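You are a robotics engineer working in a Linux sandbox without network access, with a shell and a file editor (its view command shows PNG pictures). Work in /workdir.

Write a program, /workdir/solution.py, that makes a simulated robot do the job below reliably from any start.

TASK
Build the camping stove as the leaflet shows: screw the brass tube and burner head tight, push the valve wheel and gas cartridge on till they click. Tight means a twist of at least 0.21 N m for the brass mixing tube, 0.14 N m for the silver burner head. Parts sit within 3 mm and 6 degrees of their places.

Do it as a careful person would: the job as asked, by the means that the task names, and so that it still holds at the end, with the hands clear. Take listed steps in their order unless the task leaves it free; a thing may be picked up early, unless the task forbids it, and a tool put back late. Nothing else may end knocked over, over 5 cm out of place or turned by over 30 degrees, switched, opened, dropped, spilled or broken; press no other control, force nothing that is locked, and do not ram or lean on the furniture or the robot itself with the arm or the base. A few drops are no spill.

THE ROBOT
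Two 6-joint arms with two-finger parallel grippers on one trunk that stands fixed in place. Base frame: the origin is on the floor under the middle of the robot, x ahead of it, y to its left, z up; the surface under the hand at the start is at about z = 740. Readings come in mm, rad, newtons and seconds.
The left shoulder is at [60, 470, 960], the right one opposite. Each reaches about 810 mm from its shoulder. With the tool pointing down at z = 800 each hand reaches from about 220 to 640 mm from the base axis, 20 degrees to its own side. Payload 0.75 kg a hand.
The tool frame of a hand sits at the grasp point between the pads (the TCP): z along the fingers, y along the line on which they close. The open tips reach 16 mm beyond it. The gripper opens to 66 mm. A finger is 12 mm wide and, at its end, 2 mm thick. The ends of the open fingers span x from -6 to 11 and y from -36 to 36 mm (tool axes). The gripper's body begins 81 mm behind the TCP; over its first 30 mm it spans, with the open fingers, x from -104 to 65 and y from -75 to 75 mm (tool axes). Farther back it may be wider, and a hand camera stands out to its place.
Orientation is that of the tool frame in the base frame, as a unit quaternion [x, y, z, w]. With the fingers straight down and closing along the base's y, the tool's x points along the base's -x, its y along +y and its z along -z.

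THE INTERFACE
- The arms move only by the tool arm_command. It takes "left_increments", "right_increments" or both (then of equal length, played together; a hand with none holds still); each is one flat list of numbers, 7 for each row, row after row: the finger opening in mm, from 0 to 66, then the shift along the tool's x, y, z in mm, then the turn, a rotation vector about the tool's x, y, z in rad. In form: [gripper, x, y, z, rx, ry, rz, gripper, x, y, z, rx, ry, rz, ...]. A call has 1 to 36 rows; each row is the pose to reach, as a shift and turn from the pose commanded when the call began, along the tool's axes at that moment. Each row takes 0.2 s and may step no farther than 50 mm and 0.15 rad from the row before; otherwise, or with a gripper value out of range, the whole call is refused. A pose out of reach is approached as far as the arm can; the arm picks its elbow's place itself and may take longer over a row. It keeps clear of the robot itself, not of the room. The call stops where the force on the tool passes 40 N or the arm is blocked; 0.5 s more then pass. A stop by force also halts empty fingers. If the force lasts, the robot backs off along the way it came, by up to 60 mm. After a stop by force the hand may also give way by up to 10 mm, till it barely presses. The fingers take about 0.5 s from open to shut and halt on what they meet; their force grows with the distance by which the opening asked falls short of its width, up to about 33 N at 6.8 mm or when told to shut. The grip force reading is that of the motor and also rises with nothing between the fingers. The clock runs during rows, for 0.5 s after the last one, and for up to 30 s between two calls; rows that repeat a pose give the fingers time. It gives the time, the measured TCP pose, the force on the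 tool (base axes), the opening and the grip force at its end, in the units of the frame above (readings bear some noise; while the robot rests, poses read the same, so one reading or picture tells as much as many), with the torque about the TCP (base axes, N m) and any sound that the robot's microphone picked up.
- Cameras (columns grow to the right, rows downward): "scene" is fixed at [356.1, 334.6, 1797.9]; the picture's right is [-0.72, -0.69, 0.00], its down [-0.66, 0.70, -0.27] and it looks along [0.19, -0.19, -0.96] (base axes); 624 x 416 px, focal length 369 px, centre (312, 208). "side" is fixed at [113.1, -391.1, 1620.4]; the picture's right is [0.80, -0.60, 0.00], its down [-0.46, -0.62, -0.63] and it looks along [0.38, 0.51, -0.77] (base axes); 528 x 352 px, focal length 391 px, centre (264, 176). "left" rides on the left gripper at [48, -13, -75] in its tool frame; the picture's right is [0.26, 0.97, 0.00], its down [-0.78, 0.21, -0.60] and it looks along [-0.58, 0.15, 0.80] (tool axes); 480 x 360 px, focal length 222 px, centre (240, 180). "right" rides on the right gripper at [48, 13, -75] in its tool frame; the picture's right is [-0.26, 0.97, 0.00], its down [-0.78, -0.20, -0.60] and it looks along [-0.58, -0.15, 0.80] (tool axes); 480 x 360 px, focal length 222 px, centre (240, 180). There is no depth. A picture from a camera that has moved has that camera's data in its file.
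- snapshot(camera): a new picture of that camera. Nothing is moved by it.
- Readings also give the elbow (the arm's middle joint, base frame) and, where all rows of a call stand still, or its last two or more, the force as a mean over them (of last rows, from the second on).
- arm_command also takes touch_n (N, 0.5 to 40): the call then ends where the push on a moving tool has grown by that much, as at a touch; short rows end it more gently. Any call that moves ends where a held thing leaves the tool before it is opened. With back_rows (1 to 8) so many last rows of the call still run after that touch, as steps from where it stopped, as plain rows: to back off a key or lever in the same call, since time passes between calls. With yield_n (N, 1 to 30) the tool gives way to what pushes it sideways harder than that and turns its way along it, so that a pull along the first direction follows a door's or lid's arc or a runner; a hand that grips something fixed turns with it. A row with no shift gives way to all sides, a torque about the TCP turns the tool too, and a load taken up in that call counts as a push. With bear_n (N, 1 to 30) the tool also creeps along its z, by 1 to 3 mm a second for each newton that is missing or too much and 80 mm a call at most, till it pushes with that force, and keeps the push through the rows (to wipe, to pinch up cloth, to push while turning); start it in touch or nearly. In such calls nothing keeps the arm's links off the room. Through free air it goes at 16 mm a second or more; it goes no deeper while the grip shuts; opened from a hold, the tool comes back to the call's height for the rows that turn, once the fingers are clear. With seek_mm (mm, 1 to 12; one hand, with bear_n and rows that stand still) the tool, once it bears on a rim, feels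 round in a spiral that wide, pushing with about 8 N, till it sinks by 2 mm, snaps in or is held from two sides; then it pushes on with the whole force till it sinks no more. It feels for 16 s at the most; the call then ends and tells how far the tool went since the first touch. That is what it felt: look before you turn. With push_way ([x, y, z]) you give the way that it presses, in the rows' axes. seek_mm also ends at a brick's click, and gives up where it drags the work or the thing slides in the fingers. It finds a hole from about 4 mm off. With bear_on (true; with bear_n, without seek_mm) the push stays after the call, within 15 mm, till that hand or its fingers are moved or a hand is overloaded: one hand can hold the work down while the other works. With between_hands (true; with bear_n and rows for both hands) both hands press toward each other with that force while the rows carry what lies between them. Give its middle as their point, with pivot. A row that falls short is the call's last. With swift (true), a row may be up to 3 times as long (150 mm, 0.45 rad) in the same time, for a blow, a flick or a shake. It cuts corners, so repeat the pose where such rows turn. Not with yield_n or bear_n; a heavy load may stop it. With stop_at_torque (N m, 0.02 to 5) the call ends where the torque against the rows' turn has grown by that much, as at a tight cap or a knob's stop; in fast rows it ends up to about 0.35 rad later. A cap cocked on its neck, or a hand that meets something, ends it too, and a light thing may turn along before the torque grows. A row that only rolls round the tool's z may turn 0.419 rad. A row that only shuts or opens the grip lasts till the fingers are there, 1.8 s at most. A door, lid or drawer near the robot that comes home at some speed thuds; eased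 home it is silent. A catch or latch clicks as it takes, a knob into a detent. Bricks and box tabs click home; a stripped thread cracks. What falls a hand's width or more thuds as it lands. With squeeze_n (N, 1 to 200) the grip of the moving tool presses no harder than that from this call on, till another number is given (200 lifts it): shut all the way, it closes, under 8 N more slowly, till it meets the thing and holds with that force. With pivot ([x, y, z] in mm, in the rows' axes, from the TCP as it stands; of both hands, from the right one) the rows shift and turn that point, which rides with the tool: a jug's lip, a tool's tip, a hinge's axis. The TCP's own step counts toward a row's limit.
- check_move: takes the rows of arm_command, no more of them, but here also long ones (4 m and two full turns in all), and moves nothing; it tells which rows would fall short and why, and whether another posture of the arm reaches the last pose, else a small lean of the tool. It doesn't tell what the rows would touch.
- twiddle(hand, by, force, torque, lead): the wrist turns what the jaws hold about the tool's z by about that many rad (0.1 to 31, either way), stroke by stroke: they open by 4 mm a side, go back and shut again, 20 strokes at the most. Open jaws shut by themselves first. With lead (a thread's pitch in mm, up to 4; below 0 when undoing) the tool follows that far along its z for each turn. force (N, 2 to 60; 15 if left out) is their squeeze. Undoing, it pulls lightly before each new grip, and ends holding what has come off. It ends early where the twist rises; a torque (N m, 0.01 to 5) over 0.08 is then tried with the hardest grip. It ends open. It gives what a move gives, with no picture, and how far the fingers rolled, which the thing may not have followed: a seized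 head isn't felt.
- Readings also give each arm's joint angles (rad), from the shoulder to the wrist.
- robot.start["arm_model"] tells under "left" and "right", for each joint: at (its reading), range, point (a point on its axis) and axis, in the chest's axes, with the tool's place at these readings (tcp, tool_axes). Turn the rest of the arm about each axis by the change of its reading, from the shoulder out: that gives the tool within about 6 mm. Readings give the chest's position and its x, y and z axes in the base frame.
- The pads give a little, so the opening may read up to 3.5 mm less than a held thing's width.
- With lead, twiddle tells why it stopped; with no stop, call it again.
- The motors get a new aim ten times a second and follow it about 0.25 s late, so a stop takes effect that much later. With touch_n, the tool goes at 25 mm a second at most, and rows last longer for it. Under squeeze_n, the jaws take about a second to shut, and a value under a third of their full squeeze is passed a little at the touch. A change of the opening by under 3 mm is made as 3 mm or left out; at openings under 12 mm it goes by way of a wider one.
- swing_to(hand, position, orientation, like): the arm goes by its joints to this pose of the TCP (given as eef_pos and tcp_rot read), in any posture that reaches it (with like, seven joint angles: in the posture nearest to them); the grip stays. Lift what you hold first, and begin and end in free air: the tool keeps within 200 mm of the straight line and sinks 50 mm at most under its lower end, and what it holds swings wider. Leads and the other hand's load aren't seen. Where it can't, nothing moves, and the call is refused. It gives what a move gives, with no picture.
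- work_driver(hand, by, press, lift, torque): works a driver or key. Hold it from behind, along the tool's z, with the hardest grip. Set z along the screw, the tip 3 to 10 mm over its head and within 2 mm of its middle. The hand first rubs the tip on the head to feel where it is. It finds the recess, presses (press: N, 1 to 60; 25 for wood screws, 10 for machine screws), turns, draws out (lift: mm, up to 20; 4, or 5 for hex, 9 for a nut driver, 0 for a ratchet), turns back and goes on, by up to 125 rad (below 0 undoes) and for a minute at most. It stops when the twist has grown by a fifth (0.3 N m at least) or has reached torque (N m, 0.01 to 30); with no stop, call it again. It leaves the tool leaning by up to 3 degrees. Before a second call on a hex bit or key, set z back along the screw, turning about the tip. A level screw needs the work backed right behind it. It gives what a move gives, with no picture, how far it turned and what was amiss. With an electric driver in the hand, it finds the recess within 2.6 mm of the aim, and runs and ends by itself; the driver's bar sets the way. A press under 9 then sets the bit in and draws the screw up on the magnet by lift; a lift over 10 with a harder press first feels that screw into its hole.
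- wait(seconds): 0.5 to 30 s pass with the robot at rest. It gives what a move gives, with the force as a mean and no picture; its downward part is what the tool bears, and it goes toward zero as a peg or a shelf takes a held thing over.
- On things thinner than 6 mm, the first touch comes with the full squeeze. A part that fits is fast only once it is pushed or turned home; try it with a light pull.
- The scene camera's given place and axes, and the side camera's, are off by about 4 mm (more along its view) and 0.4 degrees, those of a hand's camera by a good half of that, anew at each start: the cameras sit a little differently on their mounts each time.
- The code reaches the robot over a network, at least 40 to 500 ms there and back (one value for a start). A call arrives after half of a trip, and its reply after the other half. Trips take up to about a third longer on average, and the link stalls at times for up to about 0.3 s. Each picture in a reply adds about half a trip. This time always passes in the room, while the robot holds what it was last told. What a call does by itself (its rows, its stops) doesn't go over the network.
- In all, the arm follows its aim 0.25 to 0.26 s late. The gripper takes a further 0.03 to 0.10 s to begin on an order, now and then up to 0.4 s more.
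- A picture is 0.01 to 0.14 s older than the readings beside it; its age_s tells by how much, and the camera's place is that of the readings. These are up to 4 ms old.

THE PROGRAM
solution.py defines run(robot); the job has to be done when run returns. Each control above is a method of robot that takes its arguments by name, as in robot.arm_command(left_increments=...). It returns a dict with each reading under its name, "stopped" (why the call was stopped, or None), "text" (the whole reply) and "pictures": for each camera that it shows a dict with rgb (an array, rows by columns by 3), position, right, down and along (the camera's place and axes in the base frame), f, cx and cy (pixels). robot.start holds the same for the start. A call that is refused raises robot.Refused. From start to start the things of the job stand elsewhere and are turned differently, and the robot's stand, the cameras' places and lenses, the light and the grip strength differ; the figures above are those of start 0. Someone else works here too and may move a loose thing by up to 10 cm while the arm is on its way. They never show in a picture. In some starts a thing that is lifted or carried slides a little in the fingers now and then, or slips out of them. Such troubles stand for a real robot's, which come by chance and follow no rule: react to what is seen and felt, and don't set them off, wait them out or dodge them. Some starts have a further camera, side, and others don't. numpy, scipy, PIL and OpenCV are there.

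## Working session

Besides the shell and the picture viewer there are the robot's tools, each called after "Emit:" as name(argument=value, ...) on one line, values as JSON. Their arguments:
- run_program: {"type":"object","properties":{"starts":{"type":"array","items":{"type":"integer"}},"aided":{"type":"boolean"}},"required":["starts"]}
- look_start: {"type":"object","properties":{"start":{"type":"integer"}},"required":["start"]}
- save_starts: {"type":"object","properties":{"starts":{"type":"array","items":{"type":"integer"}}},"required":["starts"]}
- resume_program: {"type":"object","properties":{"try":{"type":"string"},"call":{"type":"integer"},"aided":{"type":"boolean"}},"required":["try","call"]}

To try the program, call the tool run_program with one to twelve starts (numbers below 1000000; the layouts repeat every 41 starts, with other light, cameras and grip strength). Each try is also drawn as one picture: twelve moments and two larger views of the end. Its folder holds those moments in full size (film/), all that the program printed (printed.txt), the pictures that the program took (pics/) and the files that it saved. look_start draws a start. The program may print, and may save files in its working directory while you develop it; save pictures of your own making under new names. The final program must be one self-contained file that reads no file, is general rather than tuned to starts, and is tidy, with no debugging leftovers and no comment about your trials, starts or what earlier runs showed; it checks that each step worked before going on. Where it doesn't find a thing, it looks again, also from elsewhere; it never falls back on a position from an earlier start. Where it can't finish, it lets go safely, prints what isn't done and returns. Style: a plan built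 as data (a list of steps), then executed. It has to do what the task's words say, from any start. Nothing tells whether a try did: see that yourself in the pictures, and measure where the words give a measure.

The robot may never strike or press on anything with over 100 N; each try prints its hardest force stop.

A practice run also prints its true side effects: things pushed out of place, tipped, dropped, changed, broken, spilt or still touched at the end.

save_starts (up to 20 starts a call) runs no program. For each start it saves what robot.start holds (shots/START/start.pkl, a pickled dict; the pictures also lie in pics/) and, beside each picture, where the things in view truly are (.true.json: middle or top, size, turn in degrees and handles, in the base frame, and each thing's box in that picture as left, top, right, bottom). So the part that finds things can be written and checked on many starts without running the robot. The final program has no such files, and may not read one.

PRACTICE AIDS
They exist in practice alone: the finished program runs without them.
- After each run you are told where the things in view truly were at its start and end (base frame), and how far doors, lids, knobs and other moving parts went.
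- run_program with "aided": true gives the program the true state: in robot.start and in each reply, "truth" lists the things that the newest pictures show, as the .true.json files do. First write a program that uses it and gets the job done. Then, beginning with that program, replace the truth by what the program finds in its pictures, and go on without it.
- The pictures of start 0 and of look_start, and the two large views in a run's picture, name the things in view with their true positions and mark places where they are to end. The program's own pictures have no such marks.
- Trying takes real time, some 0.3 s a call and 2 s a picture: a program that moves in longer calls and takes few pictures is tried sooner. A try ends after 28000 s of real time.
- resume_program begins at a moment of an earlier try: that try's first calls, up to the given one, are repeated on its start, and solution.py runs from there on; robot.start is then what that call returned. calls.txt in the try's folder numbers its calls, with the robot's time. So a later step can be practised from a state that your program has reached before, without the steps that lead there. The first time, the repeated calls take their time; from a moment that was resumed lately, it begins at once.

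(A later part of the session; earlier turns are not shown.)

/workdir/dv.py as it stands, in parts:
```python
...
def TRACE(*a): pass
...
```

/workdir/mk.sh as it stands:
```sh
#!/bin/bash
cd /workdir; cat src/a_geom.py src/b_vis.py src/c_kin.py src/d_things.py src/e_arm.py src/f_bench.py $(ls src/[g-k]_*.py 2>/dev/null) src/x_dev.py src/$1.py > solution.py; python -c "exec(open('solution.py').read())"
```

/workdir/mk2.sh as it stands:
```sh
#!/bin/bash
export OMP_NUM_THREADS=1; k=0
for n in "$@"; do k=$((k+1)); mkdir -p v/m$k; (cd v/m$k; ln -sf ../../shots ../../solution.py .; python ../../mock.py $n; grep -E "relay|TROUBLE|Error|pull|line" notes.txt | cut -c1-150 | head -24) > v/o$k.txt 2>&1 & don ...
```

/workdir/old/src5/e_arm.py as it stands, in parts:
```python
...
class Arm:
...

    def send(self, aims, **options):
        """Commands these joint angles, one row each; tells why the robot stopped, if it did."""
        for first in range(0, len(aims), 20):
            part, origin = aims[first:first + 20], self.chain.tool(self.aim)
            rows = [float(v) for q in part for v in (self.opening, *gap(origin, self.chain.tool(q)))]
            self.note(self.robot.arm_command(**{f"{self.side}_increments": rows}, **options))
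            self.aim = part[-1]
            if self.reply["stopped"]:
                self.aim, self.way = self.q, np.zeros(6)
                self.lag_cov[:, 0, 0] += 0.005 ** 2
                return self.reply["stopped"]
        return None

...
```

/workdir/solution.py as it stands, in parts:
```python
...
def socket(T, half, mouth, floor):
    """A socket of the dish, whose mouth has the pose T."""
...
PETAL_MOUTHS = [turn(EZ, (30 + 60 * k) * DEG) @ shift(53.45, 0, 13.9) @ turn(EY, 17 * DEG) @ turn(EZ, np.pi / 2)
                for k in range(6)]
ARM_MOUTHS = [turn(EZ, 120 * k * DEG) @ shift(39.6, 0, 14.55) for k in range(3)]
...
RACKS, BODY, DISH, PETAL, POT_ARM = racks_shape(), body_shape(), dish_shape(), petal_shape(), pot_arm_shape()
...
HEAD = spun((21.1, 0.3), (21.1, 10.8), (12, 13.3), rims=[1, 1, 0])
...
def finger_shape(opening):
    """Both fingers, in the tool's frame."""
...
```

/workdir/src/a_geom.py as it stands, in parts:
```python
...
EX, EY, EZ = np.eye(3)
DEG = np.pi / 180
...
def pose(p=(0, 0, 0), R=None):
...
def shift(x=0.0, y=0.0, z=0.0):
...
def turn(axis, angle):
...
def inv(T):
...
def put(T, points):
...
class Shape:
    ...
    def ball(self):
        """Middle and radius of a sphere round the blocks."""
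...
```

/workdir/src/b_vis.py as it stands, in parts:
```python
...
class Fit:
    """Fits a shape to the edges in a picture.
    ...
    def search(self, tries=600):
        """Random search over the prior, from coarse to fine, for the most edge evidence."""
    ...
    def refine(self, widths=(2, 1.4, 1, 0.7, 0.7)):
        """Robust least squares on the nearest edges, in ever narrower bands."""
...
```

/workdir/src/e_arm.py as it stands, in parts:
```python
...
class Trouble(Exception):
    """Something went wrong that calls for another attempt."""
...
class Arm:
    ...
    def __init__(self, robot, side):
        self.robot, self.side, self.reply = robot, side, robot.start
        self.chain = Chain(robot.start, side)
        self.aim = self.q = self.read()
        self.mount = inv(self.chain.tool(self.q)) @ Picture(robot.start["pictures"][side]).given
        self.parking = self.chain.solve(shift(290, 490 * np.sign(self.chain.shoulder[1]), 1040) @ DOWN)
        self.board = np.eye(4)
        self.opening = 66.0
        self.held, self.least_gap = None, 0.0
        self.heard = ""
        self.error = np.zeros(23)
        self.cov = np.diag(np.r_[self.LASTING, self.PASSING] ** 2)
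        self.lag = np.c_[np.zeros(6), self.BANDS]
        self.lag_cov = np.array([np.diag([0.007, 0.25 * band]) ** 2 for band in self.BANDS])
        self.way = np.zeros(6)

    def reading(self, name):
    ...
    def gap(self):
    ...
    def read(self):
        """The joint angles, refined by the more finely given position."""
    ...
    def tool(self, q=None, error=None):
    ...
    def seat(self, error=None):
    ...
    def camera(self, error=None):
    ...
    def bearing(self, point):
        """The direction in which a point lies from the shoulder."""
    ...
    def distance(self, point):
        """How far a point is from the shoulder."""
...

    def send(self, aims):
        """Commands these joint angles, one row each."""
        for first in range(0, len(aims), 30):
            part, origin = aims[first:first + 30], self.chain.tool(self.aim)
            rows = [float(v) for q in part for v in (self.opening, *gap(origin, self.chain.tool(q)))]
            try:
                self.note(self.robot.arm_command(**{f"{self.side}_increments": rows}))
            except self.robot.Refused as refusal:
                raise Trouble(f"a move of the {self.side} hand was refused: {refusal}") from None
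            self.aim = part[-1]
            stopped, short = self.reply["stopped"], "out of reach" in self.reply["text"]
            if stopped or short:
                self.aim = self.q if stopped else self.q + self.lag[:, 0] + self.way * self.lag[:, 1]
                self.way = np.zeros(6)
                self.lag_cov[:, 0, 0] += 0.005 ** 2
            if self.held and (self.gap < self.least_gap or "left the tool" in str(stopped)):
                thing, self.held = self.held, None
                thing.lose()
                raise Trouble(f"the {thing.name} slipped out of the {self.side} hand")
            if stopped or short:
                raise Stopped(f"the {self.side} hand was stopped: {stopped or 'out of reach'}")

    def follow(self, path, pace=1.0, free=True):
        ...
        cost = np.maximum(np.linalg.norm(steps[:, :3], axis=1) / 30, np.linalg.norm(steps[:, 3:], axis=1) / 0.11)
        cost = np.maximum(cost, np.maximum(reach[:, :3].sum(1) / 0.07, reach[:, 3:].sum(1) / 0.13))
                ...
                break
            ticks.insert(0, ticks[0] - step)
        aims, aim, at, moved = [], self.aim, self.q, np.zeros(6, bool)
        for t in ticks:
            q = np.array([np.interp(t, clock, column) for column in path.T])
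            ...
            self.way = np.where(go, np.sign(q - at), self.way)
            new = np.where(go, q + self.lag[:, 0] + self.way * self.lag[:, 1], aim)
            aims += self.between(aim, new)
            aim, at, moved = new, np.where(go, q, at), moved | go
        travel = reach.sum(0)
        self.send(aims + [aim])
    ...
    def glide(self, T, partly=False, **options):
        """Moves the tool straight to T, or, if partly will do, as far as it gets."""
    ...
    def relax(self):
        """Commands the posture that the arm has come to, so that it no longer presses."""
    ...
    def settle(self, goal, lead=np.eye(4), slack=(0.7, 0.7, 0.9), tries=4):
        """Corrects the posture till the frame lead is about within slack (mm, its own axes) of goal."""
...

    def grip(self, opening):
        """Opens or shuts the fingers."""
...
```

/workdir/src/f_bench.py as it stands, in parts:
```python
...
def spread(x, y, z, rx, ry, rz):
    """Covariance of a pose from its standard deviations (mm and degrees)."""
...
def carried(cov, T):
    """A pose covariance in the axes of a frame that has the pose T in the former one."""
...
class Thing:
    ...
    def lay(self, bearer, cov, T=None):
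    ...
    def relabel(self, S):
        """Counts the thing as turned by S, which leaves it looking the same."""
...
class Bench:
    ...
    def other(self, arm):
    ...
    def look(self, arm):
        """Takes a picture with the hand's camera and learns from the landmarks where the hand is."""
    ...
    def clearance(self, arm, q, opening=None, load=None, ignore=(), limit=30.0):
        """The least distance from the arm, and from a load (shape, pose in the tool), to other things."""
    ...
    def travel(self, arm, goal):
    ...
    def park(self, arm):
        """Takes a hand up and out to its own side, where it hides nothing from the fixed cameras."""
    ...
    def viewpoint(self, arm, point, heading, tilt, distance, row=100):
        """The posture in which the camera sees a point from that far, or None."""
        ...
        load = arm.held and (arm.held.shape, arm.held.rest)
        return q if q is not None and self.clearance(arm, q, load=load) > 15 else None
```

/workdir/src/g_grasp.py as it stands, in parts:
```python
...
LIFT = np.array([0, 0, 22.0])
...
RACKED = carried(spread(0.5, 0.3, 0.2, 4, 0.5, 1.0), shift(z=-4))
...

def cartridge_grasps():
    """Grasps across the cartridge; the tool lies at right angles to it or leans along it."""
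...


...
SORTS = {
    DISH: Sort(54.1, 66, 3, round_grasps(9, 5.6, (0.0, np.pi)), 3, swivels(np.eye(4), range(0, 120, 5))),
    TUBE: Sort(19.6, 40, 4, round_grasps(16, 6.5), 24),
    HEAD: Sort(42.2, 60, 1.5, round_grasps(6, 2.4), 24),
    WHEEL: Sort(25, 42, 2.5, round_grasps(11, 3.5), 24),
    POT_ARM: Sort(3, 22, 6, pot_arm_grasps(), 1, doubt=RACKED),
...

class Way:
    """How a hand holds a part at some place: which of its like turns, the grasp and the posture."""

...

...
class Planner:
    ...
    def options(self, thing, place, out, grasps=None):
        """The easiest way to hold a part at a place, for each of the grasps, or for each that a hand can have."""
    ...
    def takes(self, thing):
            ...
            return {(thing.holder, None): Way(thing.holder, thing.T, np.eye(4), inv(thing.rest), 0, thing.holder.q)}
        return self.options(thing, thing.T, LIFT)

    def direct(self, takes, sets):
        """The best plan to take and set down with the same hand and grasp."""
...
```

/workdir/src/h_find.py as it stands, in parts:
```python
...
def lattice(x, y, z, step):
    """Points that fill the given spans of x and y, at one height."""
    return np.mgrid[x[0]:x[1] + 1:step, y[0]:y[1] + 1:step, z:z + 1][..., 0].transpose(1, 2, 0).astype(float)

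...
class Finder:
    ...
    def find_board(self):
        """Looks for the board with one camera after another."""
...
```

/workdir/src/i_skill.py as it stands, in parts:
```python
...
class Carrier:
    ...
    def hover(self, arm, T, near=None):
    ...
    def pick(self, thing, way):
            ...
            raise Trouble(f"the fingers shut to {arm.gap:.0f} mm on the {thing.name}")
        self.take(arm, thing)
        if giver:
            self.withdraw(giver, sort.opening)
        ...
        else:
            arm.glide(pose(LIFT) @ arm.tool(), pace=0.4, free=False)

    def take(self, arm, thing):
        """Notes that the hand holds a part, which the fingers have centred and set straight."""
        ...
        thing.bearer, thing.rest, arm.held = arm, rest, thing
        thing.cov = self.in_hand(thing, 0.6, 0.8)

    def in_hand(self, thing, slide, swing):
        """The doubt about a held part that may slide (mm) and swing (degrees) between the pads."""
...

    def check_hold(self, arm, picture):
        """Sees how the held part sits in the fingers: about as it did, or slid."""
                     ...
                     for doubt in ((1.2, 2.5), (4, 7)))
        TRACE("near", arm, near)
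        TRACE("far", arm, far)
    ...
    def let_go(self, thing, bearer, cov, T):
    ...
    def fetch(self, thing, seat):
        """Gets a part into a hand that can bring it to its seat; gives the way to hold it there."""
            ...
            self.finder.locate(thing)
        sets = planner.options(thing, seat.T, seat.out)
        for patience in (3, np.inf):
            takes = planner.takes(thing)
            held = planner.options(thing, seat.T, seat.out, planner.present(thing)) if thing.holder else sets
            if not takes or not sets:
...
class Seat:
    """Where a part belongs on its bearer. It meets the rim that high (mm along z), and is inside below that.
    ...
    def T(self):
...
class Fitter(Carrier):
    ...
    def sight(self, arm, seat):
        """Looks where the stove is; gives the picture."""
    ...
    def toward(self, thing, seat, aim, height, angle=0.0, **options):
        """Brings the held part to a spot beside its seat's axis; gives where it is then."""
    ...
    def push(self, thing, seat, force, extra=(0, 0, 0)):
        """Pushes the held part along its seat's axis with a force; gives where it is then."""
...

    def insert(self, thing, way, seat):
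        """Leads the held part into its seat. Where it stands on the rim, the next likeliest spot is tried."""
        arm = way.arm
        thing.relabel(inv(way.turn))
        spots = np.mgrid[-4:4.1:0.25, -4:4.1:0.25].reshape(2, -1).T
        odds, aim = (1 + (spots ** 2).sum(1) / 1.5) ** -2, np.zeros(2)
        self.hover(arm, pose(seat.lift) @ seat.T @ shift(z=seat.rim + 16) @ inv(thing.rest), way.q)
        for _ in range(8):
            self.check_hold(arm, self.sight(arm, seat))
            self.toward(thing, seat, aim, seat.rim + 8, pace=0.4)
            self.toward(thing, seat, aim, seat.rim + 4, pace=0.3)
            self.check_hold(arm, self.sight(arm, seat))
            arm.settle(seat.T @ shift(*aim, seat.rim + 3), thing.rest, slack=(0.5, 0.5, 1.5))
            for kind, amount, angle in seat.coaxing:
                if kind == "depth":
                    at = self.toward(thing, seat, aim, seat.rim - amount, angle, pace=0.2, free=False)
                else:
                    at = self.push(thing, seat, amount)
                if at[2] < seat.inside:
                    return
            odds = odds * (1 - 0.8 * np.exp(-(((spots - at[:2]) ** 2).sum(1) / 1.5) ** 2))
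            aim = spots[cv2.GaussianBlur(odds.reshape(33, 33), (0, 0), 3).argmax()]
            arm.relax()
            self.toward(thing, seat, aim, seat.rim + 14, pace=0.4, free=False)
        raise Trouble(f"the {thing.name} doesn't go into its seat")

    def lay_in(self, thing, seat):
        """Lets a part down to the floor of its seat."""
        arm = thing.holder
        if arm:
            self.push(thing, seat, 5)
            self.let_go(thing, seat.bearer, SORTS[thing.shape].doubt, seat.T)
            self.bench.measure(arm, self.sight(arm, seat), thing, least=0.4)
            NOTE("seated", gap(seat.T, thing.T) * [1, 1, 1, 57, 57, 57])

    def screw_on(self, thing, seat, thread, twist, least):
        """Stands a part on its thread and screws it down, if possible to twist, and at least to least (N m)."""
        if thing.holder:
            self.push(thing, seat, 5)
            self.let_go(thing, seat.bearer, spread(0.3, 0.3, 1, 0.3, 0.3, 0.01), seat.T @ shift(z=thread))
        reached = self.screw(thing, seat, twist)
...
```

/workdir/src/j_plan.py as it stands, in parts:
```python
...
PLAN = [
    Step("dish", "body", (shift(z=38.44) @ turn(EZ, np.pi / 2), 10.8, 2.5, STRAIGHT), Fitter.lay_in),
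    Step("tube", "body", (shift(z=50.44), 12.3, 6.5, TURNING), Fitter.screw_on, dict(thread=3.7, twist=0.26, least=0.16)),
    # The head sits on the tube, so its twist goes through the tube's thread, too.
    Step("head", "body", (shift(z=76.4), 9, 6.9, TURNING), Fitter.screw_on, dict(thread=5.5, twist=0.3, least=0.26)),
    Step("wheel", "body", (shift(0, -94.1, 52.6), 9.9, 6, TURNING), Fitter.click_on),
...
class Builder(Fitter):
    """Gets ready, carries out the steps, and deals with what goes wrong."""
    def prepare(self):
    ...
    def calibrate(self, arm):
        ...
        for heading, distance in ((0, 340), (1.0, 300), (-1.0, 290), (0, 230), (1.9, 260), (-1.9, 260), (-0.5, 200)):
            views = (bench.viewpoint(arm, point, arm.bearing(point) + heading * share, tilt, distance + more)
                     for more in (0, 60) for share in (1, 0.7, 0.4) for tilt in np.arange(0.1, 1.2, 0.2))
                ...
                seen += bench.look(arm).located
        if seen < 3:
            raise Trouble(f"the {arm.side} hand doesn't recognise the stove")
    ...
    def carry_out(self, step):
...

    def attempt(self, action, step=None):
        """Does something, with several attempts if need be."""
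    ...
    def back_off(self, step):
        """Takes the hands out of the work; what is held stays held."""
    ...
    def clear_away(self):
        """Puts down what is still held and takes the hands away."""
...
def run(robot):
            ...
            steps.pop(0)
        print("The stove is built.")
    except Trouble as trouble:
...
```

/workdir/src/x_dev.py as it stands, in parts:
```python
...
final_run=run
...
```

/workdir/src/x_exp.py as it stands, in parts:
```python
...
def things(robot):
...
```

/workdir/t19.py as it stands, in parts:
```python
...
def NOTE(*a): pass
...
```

View /workdir/v/a.png

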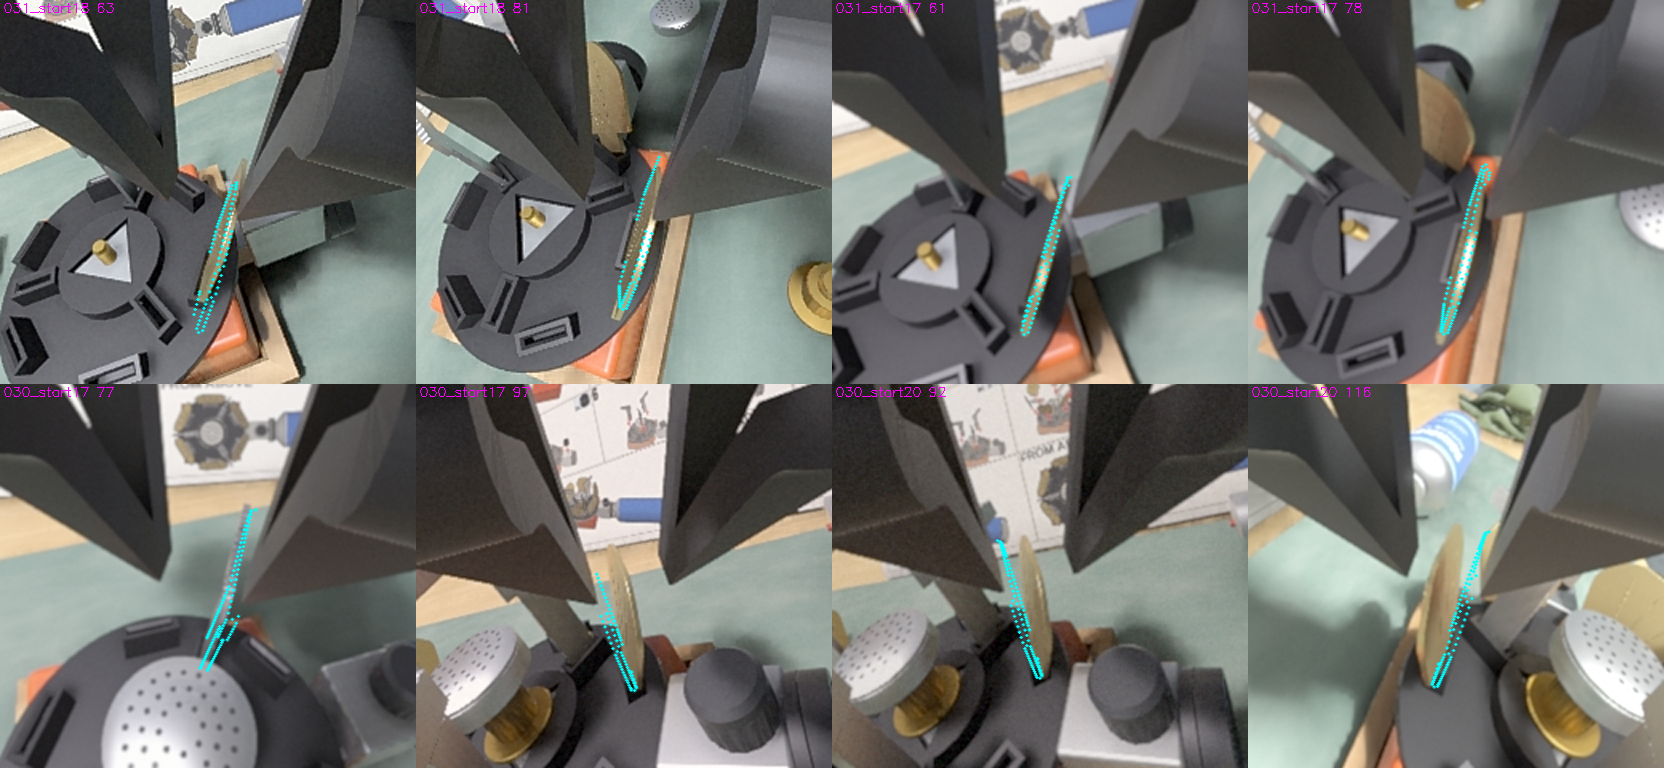

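```bash
cd /workdir && cp old/src7/g_grasp.py src/g_grasp.py && python - <<'E'
def sub(f,a,b,n=1):
    s=open(f).read(); assert s.count(a)>=1,(f,a); open(f,'w').write(s.replace(a,b,n))
def between(f,a,b,new):
    s=open(f).read(); i=s.index(a); j=s.index(b,i); open(f,'w').write(s[:i]+new+s[j:])
f='src/e_arm.py'
sub(f,"        aims, aim, at, moved = [], self.aim, self.q, np.zeros(6, bool)\n",
"""        aims, last, at, moved = [], self.aim, self.q, np.zeros(6, bool)
        aim = last.clip(*(self.q + self.lag[:, 0] + side * np.abs(self.lag[:, 1]) for side in (-1, 1)))
""")
sub(f,"""            new = np.where(go, q + self.lag[:, 0] + self.way * self.lag[:, 1], aim)
            aims += self.between(aim, new)
            aim, at, moved = new, np.where(go, q, at), moved | go
""","""            aim = np.where(go, q + self.lag[:, 0] + self.way * self.lag[:, 1], aim)
            aims += self.between(last, aim)
            last, at, moved = aim, np.where(go, q, at), moved | go
""")
f='src/g_grasp.py'
sub(f,"def cartridge_grasps():",'''def blind(grasp):
    """Whether the fingers hide a plate's foot from the hand's camera in this grasp."""
    foot = put(inv(grasp), [(-8, 0, 0), (8, 0, 0)]) - [48, 0, -75]
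    return (np.abs(foot[:, 0] / foot[:, 2] + 0.17) > 0.22).all()


def cartridge_grasps():''')
sub(f,"        return self.options(thing, thing.T, LIFT)\n\n    def direct","""        return self.options(thing, thing.T, way_out(thing))

    def direct""")
sub(f,"class Way:",'''def way_out(thing):
    """The shift that takes a part clear of what it stands on or in."""
    return LIFT[2] * thing.T[:3, 2] if SORTS[thing.shape].flat and thing.T[2, 2] > 0.8 else LIFT


class Way:''')
f='src/i_skill.py'
sub(f,"""        self.take(arm, thing)
        if giver:""","""        out = way_out(thing)
        self.take(arm, thing)
        if giver:""")
sub(f,"arm.glide(pose(LIFT) @ arm.tool(), pace=0.4, free=False)","arm.glide(pose(out) @ arm.tool(), pace=0.4, free=False)")
sub(f,"        thing.cov = self.in_hand(thing, 0.6, 0.8)\n","        thing.cov = self.in_hand(thing, 0.6, 0.8)\n        arm.lag_cov[:, 0, 0] += (thing.shape.ball[1] * 1e-4) ** 2  # a big load makes the arm sag\n")
between(f,"    def check_hold(","        TRACE(\"near\"",'''    def check_hold(self, arm, picture, slide=1.2):
        """Sees how the held part sits in the fingers: about as it did, or slid."""
        thing = arm.held
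        near, far = (self.bench.fit(arm, picture, thing, cov=thing.cov + self.in_hand(thing, *doubt))
                     for doubt in ((slide, 2.5), (4, 7)))
''')
sub(f,"        sets = planner.options(thing, seat.T, seat.out)\n","""        sets = planner.options(thing, seat.T, seat.out)
        for way in sets.values():
            way.cost += 2.5 * (flat and blind(way.grasp))
""")
between(f,"    def insert(","    def screw_on(",'''    def insert(self, thing, way, seat):
        """Leads the held part into its seat. Where it stands on the rim, the next likeliest spot is tried."""
        arm, flat = way.arm, SORTS[thing.shape].flat
        thing.relabel(inv(way.turn))
        spots, play = lattice((-6, 6), (-6, 6), 0, 0.25)[..., :2], np.array([1.7 if flat else 1.2, 1.2])
        odds, (aim, drift) = (1 + ((spots / play) ** 2).sum(2)) ** -2, np.zeros((2, 2))
        self.hover(arm, pose(seat.lift) @ seat.T @ shift(z=seat.rim + 16) @ inv(thing.rest), way.q)
        self.check_hold(arm, self.sight(arm, seat))
        self.toward(thing, seat, aim, seat.rim + 10, pace=0.4)
        for n in range(10):
            self.toward(thing, seat, aim - drift, seat.rim + 5, pace=0.3)
            self.check_hold(arm, self.sight(arm, seat), 0.4 if n else 1.2)
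            arm.settle(seat.T @ shift(*aim - drift, seat.rim + 3), thing.rest, slack=(0.6, 0.45, 1.5))
            NOTE("  try", n, aim, drift, gap(seat.T, thing.T)[:3])
            stops = []
            for kind, amount, angle in seat.coaxing:
                if kind == "depth":
                    stops.append(self.toward(thing, seat, aim - drift, seat.rim - amount, angle, pace=0.2, free=False))
                else:
                    stops.append(self.push(thing, seat, amount))
                if stops[-1][2] < seat.inside:
                    # A plate may have gone down beside its socket.
                    if not flat or abs(stops[-1][1]) < 3.2:
                        return
                    break
            for at in stops:
                odds *= 1 - 0.6 * np.exp(-(((spots - at[:2]) / play) ** 4).sum(2))
            drift = (drift + 0.4 * (stops[0][:2] - aim).clip(-2, 2)).clip(-2, 2)
            aim = spots.reshape(-1, 2)[cv2.GaussianBlur(odds, (0, 0), 3.5).argmax()]
            arm.relax()
            self.toward(thing, seat, stops[0][:2], seat.rim + 8, pace=0.4, free=False)
        raise Trouble(f"the {thing.name} doesn't go into its seat")

    def lay_in(self, thing, seat):
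        """Lets a part down to the floor of its seat, and sees that it sits there."""
        arm = thing.holder
        if arm:
            self.push(thing, seat, 5)
            self.let_go(thing, seat.bearer, SORTS[thing.shape].doubt, seat.T)
            self.check_seat(arm, self.sight(arm, seat), thing, seat)

    def check_seat(self, arm, picture, thing, seat):
        """Sees how a part sits in its seat; a plate has the play to lean to either side."""
        leans = (-4.5, 0, 4.5) if SORTS[thing.shape].flat else (0,)
        doubt = carried(spread(0.6, 0.4, 0.5, 1.5, 3, 1.0), shift(z=-4))
        fits = [self.bench.fit(arm, picture, thing, seat.T @ shift(z=4) @ turn(EX, lean * DEG) @ shift(z=-4), doubt) for lean in leans]
        fit = max(fits, key=lambda fit: fit.support)
        TRACE(thing.name, arm, fit)
        NOTE("seated", gap(seat.T, arm.camera() @ fit.T) * [1, 1, 1, 57, 57, 57], np.array([fit.support for fit in fits]))
        if fit.support > 0.45:
            thing.lay(seat.bearer, fit.cov, arm.camera() @ fit.T)

''')
E
sed -i 's/^    return np.mgrid\[x\[0\]:x\[1\] + 1:step, y\[0\]:y\[1\] + 1:step, z:z + 1\]/    return np.mgrid[x[0]:x[1] + step \/ 2:step, y[0]:y[1] + step \/ 2:step, z:z + 1]/' src/h_find.py; grep -n "mgrid" src/h_find.py
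python - <<'E'
exec(open('/workdir/dv.py').read())
# offline test of the seat check on logged pictures
def test(run,i,name,j):
    p=recs(run)[i]; T=p.things; mouth=(PETAL_MOUTHS[j]@shift(z=-10)) if 'petal' in name else ARM_MOUTHS[j]@shift(z=-11)
    S=T['dish']@mouth; shape=PETAL if 'petal' in name else POT_ARM; back=inv(p.cam)
    scr=[(finger_shape(round(p.gap)),back@p.tool,1.5),(DISH,back@T['dish'],-.15),(HEAD,back@T['head'],-.15)]
    doubt=carried(spread(.6,.4,.5,1.5,3,1.),shift(z=-4)); out=[]
    for lean in(-4.5,0,4.5):
        f=Fit(p,shape,back@S@shift(z=4)@turn(EX,lean*DEG)@shift(z=-4),doubt,scr).search().refine(); out.append(f)
    f=max(out,key=lambda f:f.support); print(run,i,name,gap(S,p.cam@f.T)*[1,1,1,57,57,57],np.array([f.support for f in out]))
J={'petal 1':3,'petal 2':2,'petal 3':1,'petal 4':0,'petal 5':4,'petal 6':5,'pot arm 1':2,'pot arm 2':0,'pot arm 3':1}
import re
for d in sorted(glob.glob('/workdir/runs/03[01]*')):
    run=d.split('/')[-1]; L=open(d+'/notes.txt').read().split('\n'); R=recs(run); recs0=recs; recs=lambda r:R
    for a,b in zip(L,L[1:]):
        m=re.match(r'\s+[lr] (p\w+ ?\w* \d) n.*#(\d+)',a)
        if 'seated' in b and m: test(run,int(m[2]),m[1],J[m[1]])
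    recs=recs0
E
```

```text
22:    return np.mgrid[x[0]:x[1] + step / 2:step, y[0]:y[1] + step / 2:step, z:z + 1][..., 0].transpose(1, 2, 0).astype(float)
030_start0 99 pot arm 1 [-0.05  0.2  -0.11  0.25 -1.08  0.12] [0.7  0.7  0.55]
030_start0 104 pot arm 2 [-0.17 -0.   -0.05  0.06 -0.49  0.33] [0.73 0.73 0.27]
030_start0 109 pot arm 3 [ 0.06 -0.31 -0.05 -0.21 -0.24  0.11] [0.67 0.66 0.66]
030_start0 117 petal 1 [-0.    0.66  0.08  5.8  -0.38  0.02] [0.75 0.72 0.75]
030_start0 122 petal 2 [ 0.05 -0.13  0.    4.58 -0.28  0.17] [0.8  0.8  0.79]
030_start0 127 petal 3 [-0.01 -0.16  0.01  4.58 -0.92 -0.09] [0.84 0.85 0.85]
030_start0 132 petal 4 [ 0.2   0.66 -0.21  5.43  0.88  0.02] [0.39 0.81 0.82]
030_start0 137 petal 5 [-0.01  0.11  0.09  4.9  -0.52 -0.23] [0.8  0.83 0.83]
030_start0 142 petal 6 [-0.21  0.6   0.14  5.24  1.11 -0.04] [0.83 0.84 0.84]
030_start17 77 pot arm 1 [-0.    0.42  0.03  5.09 -1.87 -0.99] [0.51 0.55 0.53]
030_start17 84 pot arm 2 [-0.07  0.48 -0.    0.46 -0.12  0.38] [0.69 0.7  0.7 ]
030_start17 89 pot arm 3 [ 0.05 -0.19  0.03 -2.68 -0.76 -0.04] [0.7 0.7 0.7]
030_start17 97 petal 1 [-0.06  0.5  -0.    5.1   0.13 -0.43] [0.32 0.59 0.61]
030_start20 74 pot arm 1 [ 0.05 -0.34 -0.04 -0.26 -0.61 -0.24] [0.62 0.62 0.42]
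030_start20 79 pot arm 2 [-0.09  0.19 -0.03  0.18 -0.55  0.19] [0.68 0.69 0.69]
030_start20 84 pot arm 3 [-0.01 -0.   -0.06  0.12 -1.3  -0.07] [0.68 0.68 0.67]
030_start20 92 petal 1 [-0.    0.46 -0.06  5.18 -1.4  -0.39] [0.34 0.58 0.58]
030_start20 97 petal 2 [-0.04  0.07  0.04  5.18 -0.99 -0.02] [0.72 0.73 0.74]
030_start20 104 petal 3 [ 0.02  0.27  0.05  5.34 -0.78  0.53] [0.78 0.79 0.79]
030_start20 111 petal 4 [ 0.1  -0.16  0.02  5.04  1.92  0.12] [0.84 0.84 0.83]
030_start20 116 petal 5 [ 0.14  0.36 -0.01  4.98  0.48  0.2 ] [0.43 0.7  0.7 ]
030_start20 121 petal 6 [0.03 0.48 0.09 5.49 1.84 0.3 ] [0.34 0.75 0.75]
031_start17 45 pot arm 1 [ 0.05  0.07  0.04  0.14 -1.24 -0.64] [0.67 0.67 0.67]
031_start17 61 petal 2 [-0.07  0.25  0.05  5.35 -0.18 -0.06] [0.56 0.68 0.66]
031_start17 78 petal 3 [-0.09 -0.45 -0.15  4.17  1.55 -0.69] [0.65 0.6  0.62]
031_start18 42 pot arm 1 [ 0.06  0.11 -0.01  0.15 -0.9  -0.3 ] [0.76 0.76 0.76]
031_start18 63 petal 2 [ 0.01  0.31  0.01  5.74 -0.73 -0.08] [0.36 0.38 0.45]
031_start18 81 petal 3 [ 0.07  0.9   0.08  7.36  0.86 -0.04] [0.44 0.4  0.71]
031_start37 45 pot arm 1 [-0.01 -0.23 -0.08 -0.16 -0.75  0.09] [0.76 0.76 0.38]
031_start37 61 petal 2 [ 0.03  0.41  0.03  5.94 -0.72 -0.28] [0.38 0.73 0.74]
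031_start37 78 petal 3 [-0.07  0.39 -0.06  5.63 -0.91 -0.2 ] [0.53 0.8  0.8 ]
031_start8 62 pot arm 1 [-0.41 -0.19  0.07 -0.06  4.64  0.26] [0.61 0.72 0.72]
031_start8 78 petal 3 [-0.06  0.87  0.12  5.78 -0.96  0.32] [0.81 0.8  0.83]
```

```bash
cd /workdir && cat > ed.py <<'E'
def sub(f,a,b,n=1):
    f='/workdir/src/'+f; s=open(f).read(); assert s.count(a)>=1,(f,a); open(f,'w').write(s.replace(a,b,n))
def between(f,a,b,new):
    f='/workdir/src/'+f; s=open(f).read(); i=s.index(a); j=s.index(b,i) if b else len(s); open(f,'w').write(s[:i]+new+s[j:])
E
python - <<'E'
from ed import *
sub('f_bench.py',"        return q if q is not None and self.clearance(arm, q, load=load) > 15 else None\n",
'''        return q if q is not None and self.clearance(arm, q, load=load) > 15 else None

    def visit(self, arm, point, heading, tilt, distance):
        """Goes to see a point about from there (heading is off the shoulder's bearing); tells whether it can."""
        views = (self.viewpoint(arm, point, arm.bearing(point) + heading * share, tilt + more, distance + farther)
                 for farther in (0, 60) for share in (1, 0.7, 0.4) for more in np.arange(0, 1.1, 0.2))
        q = next((q for q in views if q is not None), None)
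        if q is not None:
            self.travel(arm, q)
        return q is not None
''')
between('j_plan.py',"            views = (bench.viewpoint(","        if seen < 3","""            seen += bench.visit(arm, point, heading, 0.1, distance) and bench.look(arm).located
""")
sub('e_arm.py','''    def send(self, aims):''','''    def send(self, aims, **options):''')
sub('e_arm.py','''{f"{self.side}_increments": rows}))''','''{f"{self.side}_increments": rows}, **options))''')
between('e_arm.py',"    def grip(self",None,'''    def grip(self, opening, squeeze=200):
        """Opens or shuts the fingers; they press no harder than squeeze (N)."""
        self.opening = float(opening)
        self.send([self.aim] * 4, **({} if squeeze == self.squeeze else {"squeeze_n": squeeze}))
        self.squeeze = squeeze
''')
sub('e_arm.py',"        self.opening = 66.0\n","        self.opening, self.squeeze = 66.0, 200\n")
between('i_skill.py',"    def check_seat(","    def screw_on(",'''    def seat_fit(self, arm, picture, thing, seat):
        """Fits a part at its seat; a plate has the play to lean to either side."""
        pivot = shift(z=4)
        doubt = carried(spread(0.6, 0.4, 0.7, 1.5, 4, 1.0), inv(pivot))
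        fits = [self.bench.fit(arm, picture, thing, seat.T @ pivot @ turn(EX, lean * DEG) @ inv(pivot), doubt)
                for lean in ((-4.5, 0, 4.5) if SORTS[thing.shape].flat else (0,))]
        fit = max(fits, key=lambda fit: fit.support)
        TRACE(thing.name, arm, fit)
        NOTE("seated", thing.name, gap(seat.T, arm.camera() @ fit.T) * [1, 1, 1, 57, 57, 57], np.sqrt(np.diag(fit.cov)[[2, 4]]) * [1, 57], fit.support)
        return fit

''')
sub('i_skill.py',"            self.check_seat(arm, self.sight(arm, seat), thing, seat)\n","""            fit = self.seat_fit(arm, self.sight(arm, seat), thing, seat)
            if fit.support > 0.45:
                thing.lay(seat.bearer, fit.cov, arm.camera() @ fit.T)
""")
sub('j_plan.py',"    def attempt(self",'''    def review(self):
        """Looks the stove over from above and from two sides."""
        bench, point = self.bench, np.array([0, 0, 75.0])
        arm = min(bench.arms, key=lambda arm: arm.distance(point))
        NOTE("STEP", "review")
        bench.park(bench.other(arm))
        arm.opening = 66.0
        for heading, tilt in ((0.8, 0.2), (0, -0.4), (-0.8, 0.2)):
            if bench.visit(arm, point, heading, tilt, 190):
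                seats = [(self.things[step.part], Seat(self.things[step.bearer], *step.seat)) for step in PLAN if step.bearer == "dish"]
                picture = self.sight(arm, seats[0][1])
                for thing, seat in seats:
                    if thing.bearer is seat.bearer:
                        self.seat_fit(arm, picture, thing, seat)

    def attempt(self''')
sub('j_plan.py','''        print("The stove is built.")''','''        builder.review()
        print("The stove is built.")''')
E
cat > src/e16.py <<'E'
def main(robot):
    W=Builder(robot); W.finder.find_board()
    if np.linalg.norm(W.bench.left.board[:2,3]-[458,150])>20: return final_run(robot)
    W.prepare(); W.attempt(lambda:W.carry_out(PLAN[0]),PLAN[0]); odd=int(abs(robot.start['left_eef_pos'][0]*10))%2
    for n,step in enumerate((PLAN[4],PLAN[5],PLAN[8],PLAN[9],PLAN[10],PLAN[12])):
        thing=W.things[step.part]; seat=Seat(W.things[step.bearer],*step.seat); NOTE('STEP',step.part); true=seat.rest; skew=(7,7,7,-7,-7,4)[n]; soft=n%2
        try:
            way=W.fetch(thing,seat); arm=way.arm; thing.relabel(inv(way.turn))
            seat.rest=true@shift(z=4)@turn(EY,skew*DEG)@shift(z=-4); way.turn=np.eye(4)
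            W.insert(thing,way,seat)
            arm.glide(seat.T@inv(thing.rest),pace=.2,free=False); W.push(thing,seat,5)
            if soft:
                arm.grip(0,4); NOTE('soft',arm.gap,arm.reading('gripper_force'),gap(seat.T,thing.T)*[1,1,1,57,57,57])
                W.toward(thing,seat,(0,0),-6,pace=.15,free=False); NOTE('soft',arm.gap,arm.reading('gripper_force'))
            seat.rest=true; W.let_go(thing,seat.bearer,RACKED,seat.T); NOTE('RESULT',step.part,skew,soft); W.seat_fit(arm,W.sight(arm,seat),thing,seat)
        except Trouble as e: NOTE('TROUBLE',e); W.back_off(step); W.clear_away()
    W.review(); W.clear_away()
E
./mk.sh e16 && ./mk2.sh 17 8; tail -30 v/m1/notes.txt | cut -c1-150; tail -3 v/m2/notes.txt | cut -c1-200
```

```text
CRASH AttributeError("'P' object has no attribute 'project'")
start 17 calls 58 pics 25 robot s 193 cpu 8
[123] relay 1.3 direct inf
  File "<string>", line 2048, in run
  File "<string>", line 2055, in main
  File "<string>", line 1949, in attempt
  File "<string>", line 2055, in <lambda>
  File "<string>", line 1928, in carry_out
  File "<string>", line 1688, in lay_in
  File "<string>", line 1696, in seat_fit
  File "<string>", line 966, in fit
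  File "<string>", line 350, in search
  File "<string>", line 323, in visible
AttributeError: 'P' object has no attribute 'project'
CRASH AttributeError("'P' object has no attribute 'project'")
start 8 calls 59 pics 23 robot s 176 cpu 4
[112] pull 3.0 42.77 [ 1.75  0.57  0.    0.    0.   -0.2 ] [-0.05  0.03  0.01 -0.01  0.    0.02] [-0.6  0.3 -0.4]
[114] pull -0.2 35.34 [-9.23 -3.14  0.    0.    0.    1.06] [16.93 -6.82  3.58  0.36  1.78 -1.25] [-0.6  0.3 -0.4]
[115] pull -0.53 30.23 [-14.36  -4.97   0.     0.     0.     1.65] [25.9  -7.26  2.03 -0.23  0.23 -1.73] [-0.6  0.3 -0.4]
[117] pull -0.4 25.75 [-18.85  -6.62   0.     0.     0.     2.16] [33.06 -9.67  1.83 -0.29  0.07 -2.23] [-0.6  0.3 -0.4]
[118] pull -0.37 21.06 [-23.52  -8.39   0.     0.     0.     2.7 ] [ 40.42 -12.54   1.84  -0.27   0.12  -2.78] [-0.6  0.3 -0.4]
[120] pull -0.35 16.34 [-28.2  -10.21   0.     0.     0.     3.25] [ 47.82 -15.45   1.8   -0.27   0.13  -3.32] [-0.6  0.3 -0.4]
[121] pull -0.34 11.62 [-32.87 -12.08   0.     0.     0.     3.79] [ 55.2  -18.41   1.76  -0.27   0.13  -3.87] [-0.6  0.3 -0.4]
[123] pull -0.32 6.9 [-37.53 -13.99   0.     0.     0.     4.34] [ 62.55 -21.44   1.72  -0.27   0.13  -4.42] [-0.6  0.3 -0.4]
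[124] pull -0.31 2.18 [-42.16 -15.94   0.     0.     0.     4.88] [ 69.87 -24.54   1.69  -0.27   0.13  -4.96] [-0.6  0.3 -0.4]
[126] pull -0.29 0.51 [-43.79 -16.65   0.     0.     0.     5.07] [ 72.45 -25.65   1.68  -0.27   0.14  -5.16] [-0.6  0.3 -0.4]
  File "<string>", line 2048, in run
  File "<string>", line 2054, in main
  File "<string>", line 1989, in run
  File "<string>", line 1949, in attempt
  File "<string>", line 1989, in <lambda>
  File "<string>", line 1928, in carry_out
  File "<string>", line 1688, in lay_in
  File "<string>", line 1696, in seat_fit
  File "<string>", line 966, in fit
  File "<string>", line 350, in search
  File "<string>", line 323, in visible
AttributeError: 'P' object has no attribute 'project'
[108] STEP dish
[123] relay 1.3 direct inf
[132] pick right dish gap 52.9 off [-0.01  0.26 -0.   -0.03  0.   -0.02]
[144] set down dish [ 0.12 -0.18 -8.99 -0.   -0.   -0.  ]
[147] direct 1.29 stretch 444.62 tilt 20.0
[174] pick left dish gap 52.9 off [ 0.06  0.08 -0.   -0.02  0.02  0.02]
[183]   toward [0. 0.] 20.8 -> [-0.01  0.   20.8  -0.    0.   -0.  ] [-0.2  0.6 -0.7]
[184]   toward [0. 0.] 15.8 -> [-0.01  0.   15.8  -0.    0.   -0.  ] [-0.2  0.6 -0.7]
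[184]   try 0 [0. 0.] [0. 0.] [-0.01  0.   15.8 ]
[186]   toward [0. 0.] 4.8 -> [-0.01  0.    4.8  -0.    0.   -0.  ] [-0.2  0.6 -0.7]
[187]   toward [0. 0.] 1.8 -> [-0.01  0.    1.8  -0.   -0.   -0.  ] [-0.2  0.6 -0.7]
[189]   push 5 -> [ 3.7   5.07 -6.75  1.22 -0.79  0.21] [-0.2  0.6 -0.7]
Traceback (most recent call last):
  File "<string>", line 2048, in run
  File "<string>", line 2055, in main
  File "<string>", line 1949, in attempt
  File "<string>", line 2055, in <lambda>
  File "<string>", line 1928, in carry_out
  File "<string>", line 1688, in lay_in
  File "<string>", line 1696, in seat_fit
  File "<string>", line 966, in fit
  File "<string>", line 350, in search
  File "<string>", line 323, in visible
AttributeError: 'P' object has no attribute 'project'

real 7.9000717399976566 cpu 7.650069454 {'calls': 0.6084415299774264, 'pics': 0.0} calls 58 pics 0
AttributeError: 'P' object has no attribute 'project'

real 4.356235095998272 cpu 4.401390893 {'calls': 0.58526581699698, 'pics': 0.0} calls 59 pics 0
```

```bash
cd /workdir && cat mock.py | cut -c1-260
```

```text
"""kinematic stand-in for smoke tests: python mock.py START"""
import json,sys
exec(open('solution.py').read())
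class Mock:
    class Refused(Exception): pass
    def __init__(s,n):
        s.start=pickle.load(open(f'shots/{n}/start.pkl','rb')); T=json.load(open(f'shots/{n}/pics/000_scene.true.json'))['things']
        names={t['name'] for t in T}
        s.start['truth']=T+[t for t in json.load(open(f'shots/{n}/pics/000_side.true.json'))['things'] if t['name'] not in names]
        s.C={k:Chain(s.start,k) for k in('left','right')}; s.r=dict(s.start); s.r['text']=''; s.calls=s.pics=0
        s.q={k:np.array(s.start[k+'_joint angles'])[Chain.USED] for k in s.C}; s.g={k:66 for k in s.C}
    def reply(s):
        s.r=dict(s.r); s.calls+=1
        for k,C in s.C.items():
            s.r[k+'_joint angles']=np.insert(s.q[k],2,0); s.r[k+'_eef_pos']=C.tool(s.q[k])[:3,3]
            g=s.g[k]; B=BENCH[0]; a=B.left if k=='left' else B.right
            for t in B.things.values():
                if t.shape in SORTS and (t is a.held or t.shape.distance(put(inv(t.T)@a.tool(s.q[k]),[[3,0,10],[3,0,0]]),5)<2.5): g=max(g,SORTS[t.shape].width-1.2)
            if g<2 and TAG[0]=='': g=13
            s.r[k+'_finger_gap']=g
        return s.r
    def arm_command(s,**kw):
        for k,C in s.C.items():
            if k+'_increments' in kw:
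                rows=np.array(kw[k+'_increments']).reshape(-1,7); T0=P=C.tool(s.q[k]); assert len(rows)<=36
                for r in rows:
                    T=T0@nudge(r[1:]); d=gap(P,T); assert np.linalg.norm(d[:3])<50 and np.linalg.norm(d[3:])<.15,d
                    s.q[k]=C.solve(T,s.q[k]); P=T; s.g[k]=r[0]; s.r['time_s']+=.2
                    assert (s.q[k]>C.low).all() and (s.q[k]<C.high).all(),s.q[k]
        s.r['time_s']+=.5; return s.reply()
    def snapshot(s,camera): s.pics+=1; return s.start
    def wait(s,**k): return s.reply()
    twiddle=wait
def _look(s,arm):
    s.robot._r.pics+=1; p=type('P',(),{})(); p.located=True; return p
Bench.look=_look; Bench.measure=lambda s,*a,**k:True; Arm.BANDS=Arm.BANDS*1e-3
def checkpoint(*a): pass
Carrier.check_hold=lambda *a:None
def TRACE(*a): pass
def tr(F): return {t['name'].split()[-1]:t for t in F.robot.start['truth']}
def fb(F): c=tr(F)['board']['centre']; F.true=shift(c[0],c[1]+60,755); F.bench.shift_board(F.true); F.cameras['scene']=inv(F.true)
def sv(F):
    for a in F.bench.arms: F.bench.park(a)
    for n in('dish','tube','head','wheel'):
        t=tr(F)[n]; th=F.bench.things[n]
        if th.lost: th.lay(None,LYING,inv(F.true)@shift(*t['centre'][:2],755)@turn(EZ,(t['yaw']+180)*DEG))
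def loc(F,th): sv(F); assert F.close_look(th.T[:3,3]*[1,1,0],150+1.2*th.shape.ball[1])[0]
def ov(F,name,slid=0):
    a=F.bench.left; v=a.chain.tool(a.q)[:3,3]-put(F.true,(165,-500,0)); an=np.arctan2(v[1],v[0])-np.arctan2(790,-260)
    p=type('P',(),{})(); p.given=np.eye(4); return p,inv(F.true@shift(165,-500)@turn(EZ,an)@shift(-165,500))
Finder.find_board=fb; Finder.survey=sv; Finder.locate=loc; Finder.overview=ov
Bench.snapped=lambda s:np.random.rand()<.3 or getattr(s,'sn',0)
_sn=Bench.snapped
def sn(s): s.sn=_sn(s); return s.sn
Bench.snapped=sn
def li(s): s.sn=0
Bench.listen=li; Fitter.twist=lambda s,a:.4
if __name__=='__main__':
  for n in sys.argv[1:]:
    m=Mock(int(n)); t0=time.time(); run(m); print('start',n,'calls',m.calls,'pics',m.pics,'robot s',round(m.r['time_s']),'cpu',round(time.time()-t0))
```

```bash
cd /workdir && sed -i 's/^Carrier.check_hold=lambda \*a:None/Carrier.check_hold=lambda *a:None\ndef _sf(s,arm,p,thing,seat):\n    f=type("F",(),{})(); f.support=.7; f.count=99; f.cov=FIRM; f.T=inv(arm.camera())@seat.T; return f\nFitter.seat_fit=_sf/' mock.py && ./mk2.sh 17 8 | grep -v pull; tail -2 v/m1/notes.txt | cut -c1-150; tail -3 v/m2/notes.txt | cut -c1-200
```

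```text
start 17 calls 158 pics 58 robot s 400 cpu 36
[123] relay 1.3 direct inf
The stove is built.
start 8 calls 342 pics 107 robot s 906 cpu 74
[471] relay 3.87 direct inf
[544] relay 2.44 direct inf
[618] relay 2.9 direct inf
[377] STEP review
real 35.92386748500212 cpu 31.446246995 {'calls': 1.6042074609940755, 'pics': 0.0} calls 158 pics 0
[878]   toward [0. 0.] 5.4 -> [-0.01 -0.01  5.4  -0.   -0.   -0.  ] [-0.4 -0.5  0.5]
[882] STEP review
real 74.45361133400002 cpu 66.506151493 {'calls': 3.346397399000125, 'pics': 0.0} calls 342 pics 0
```

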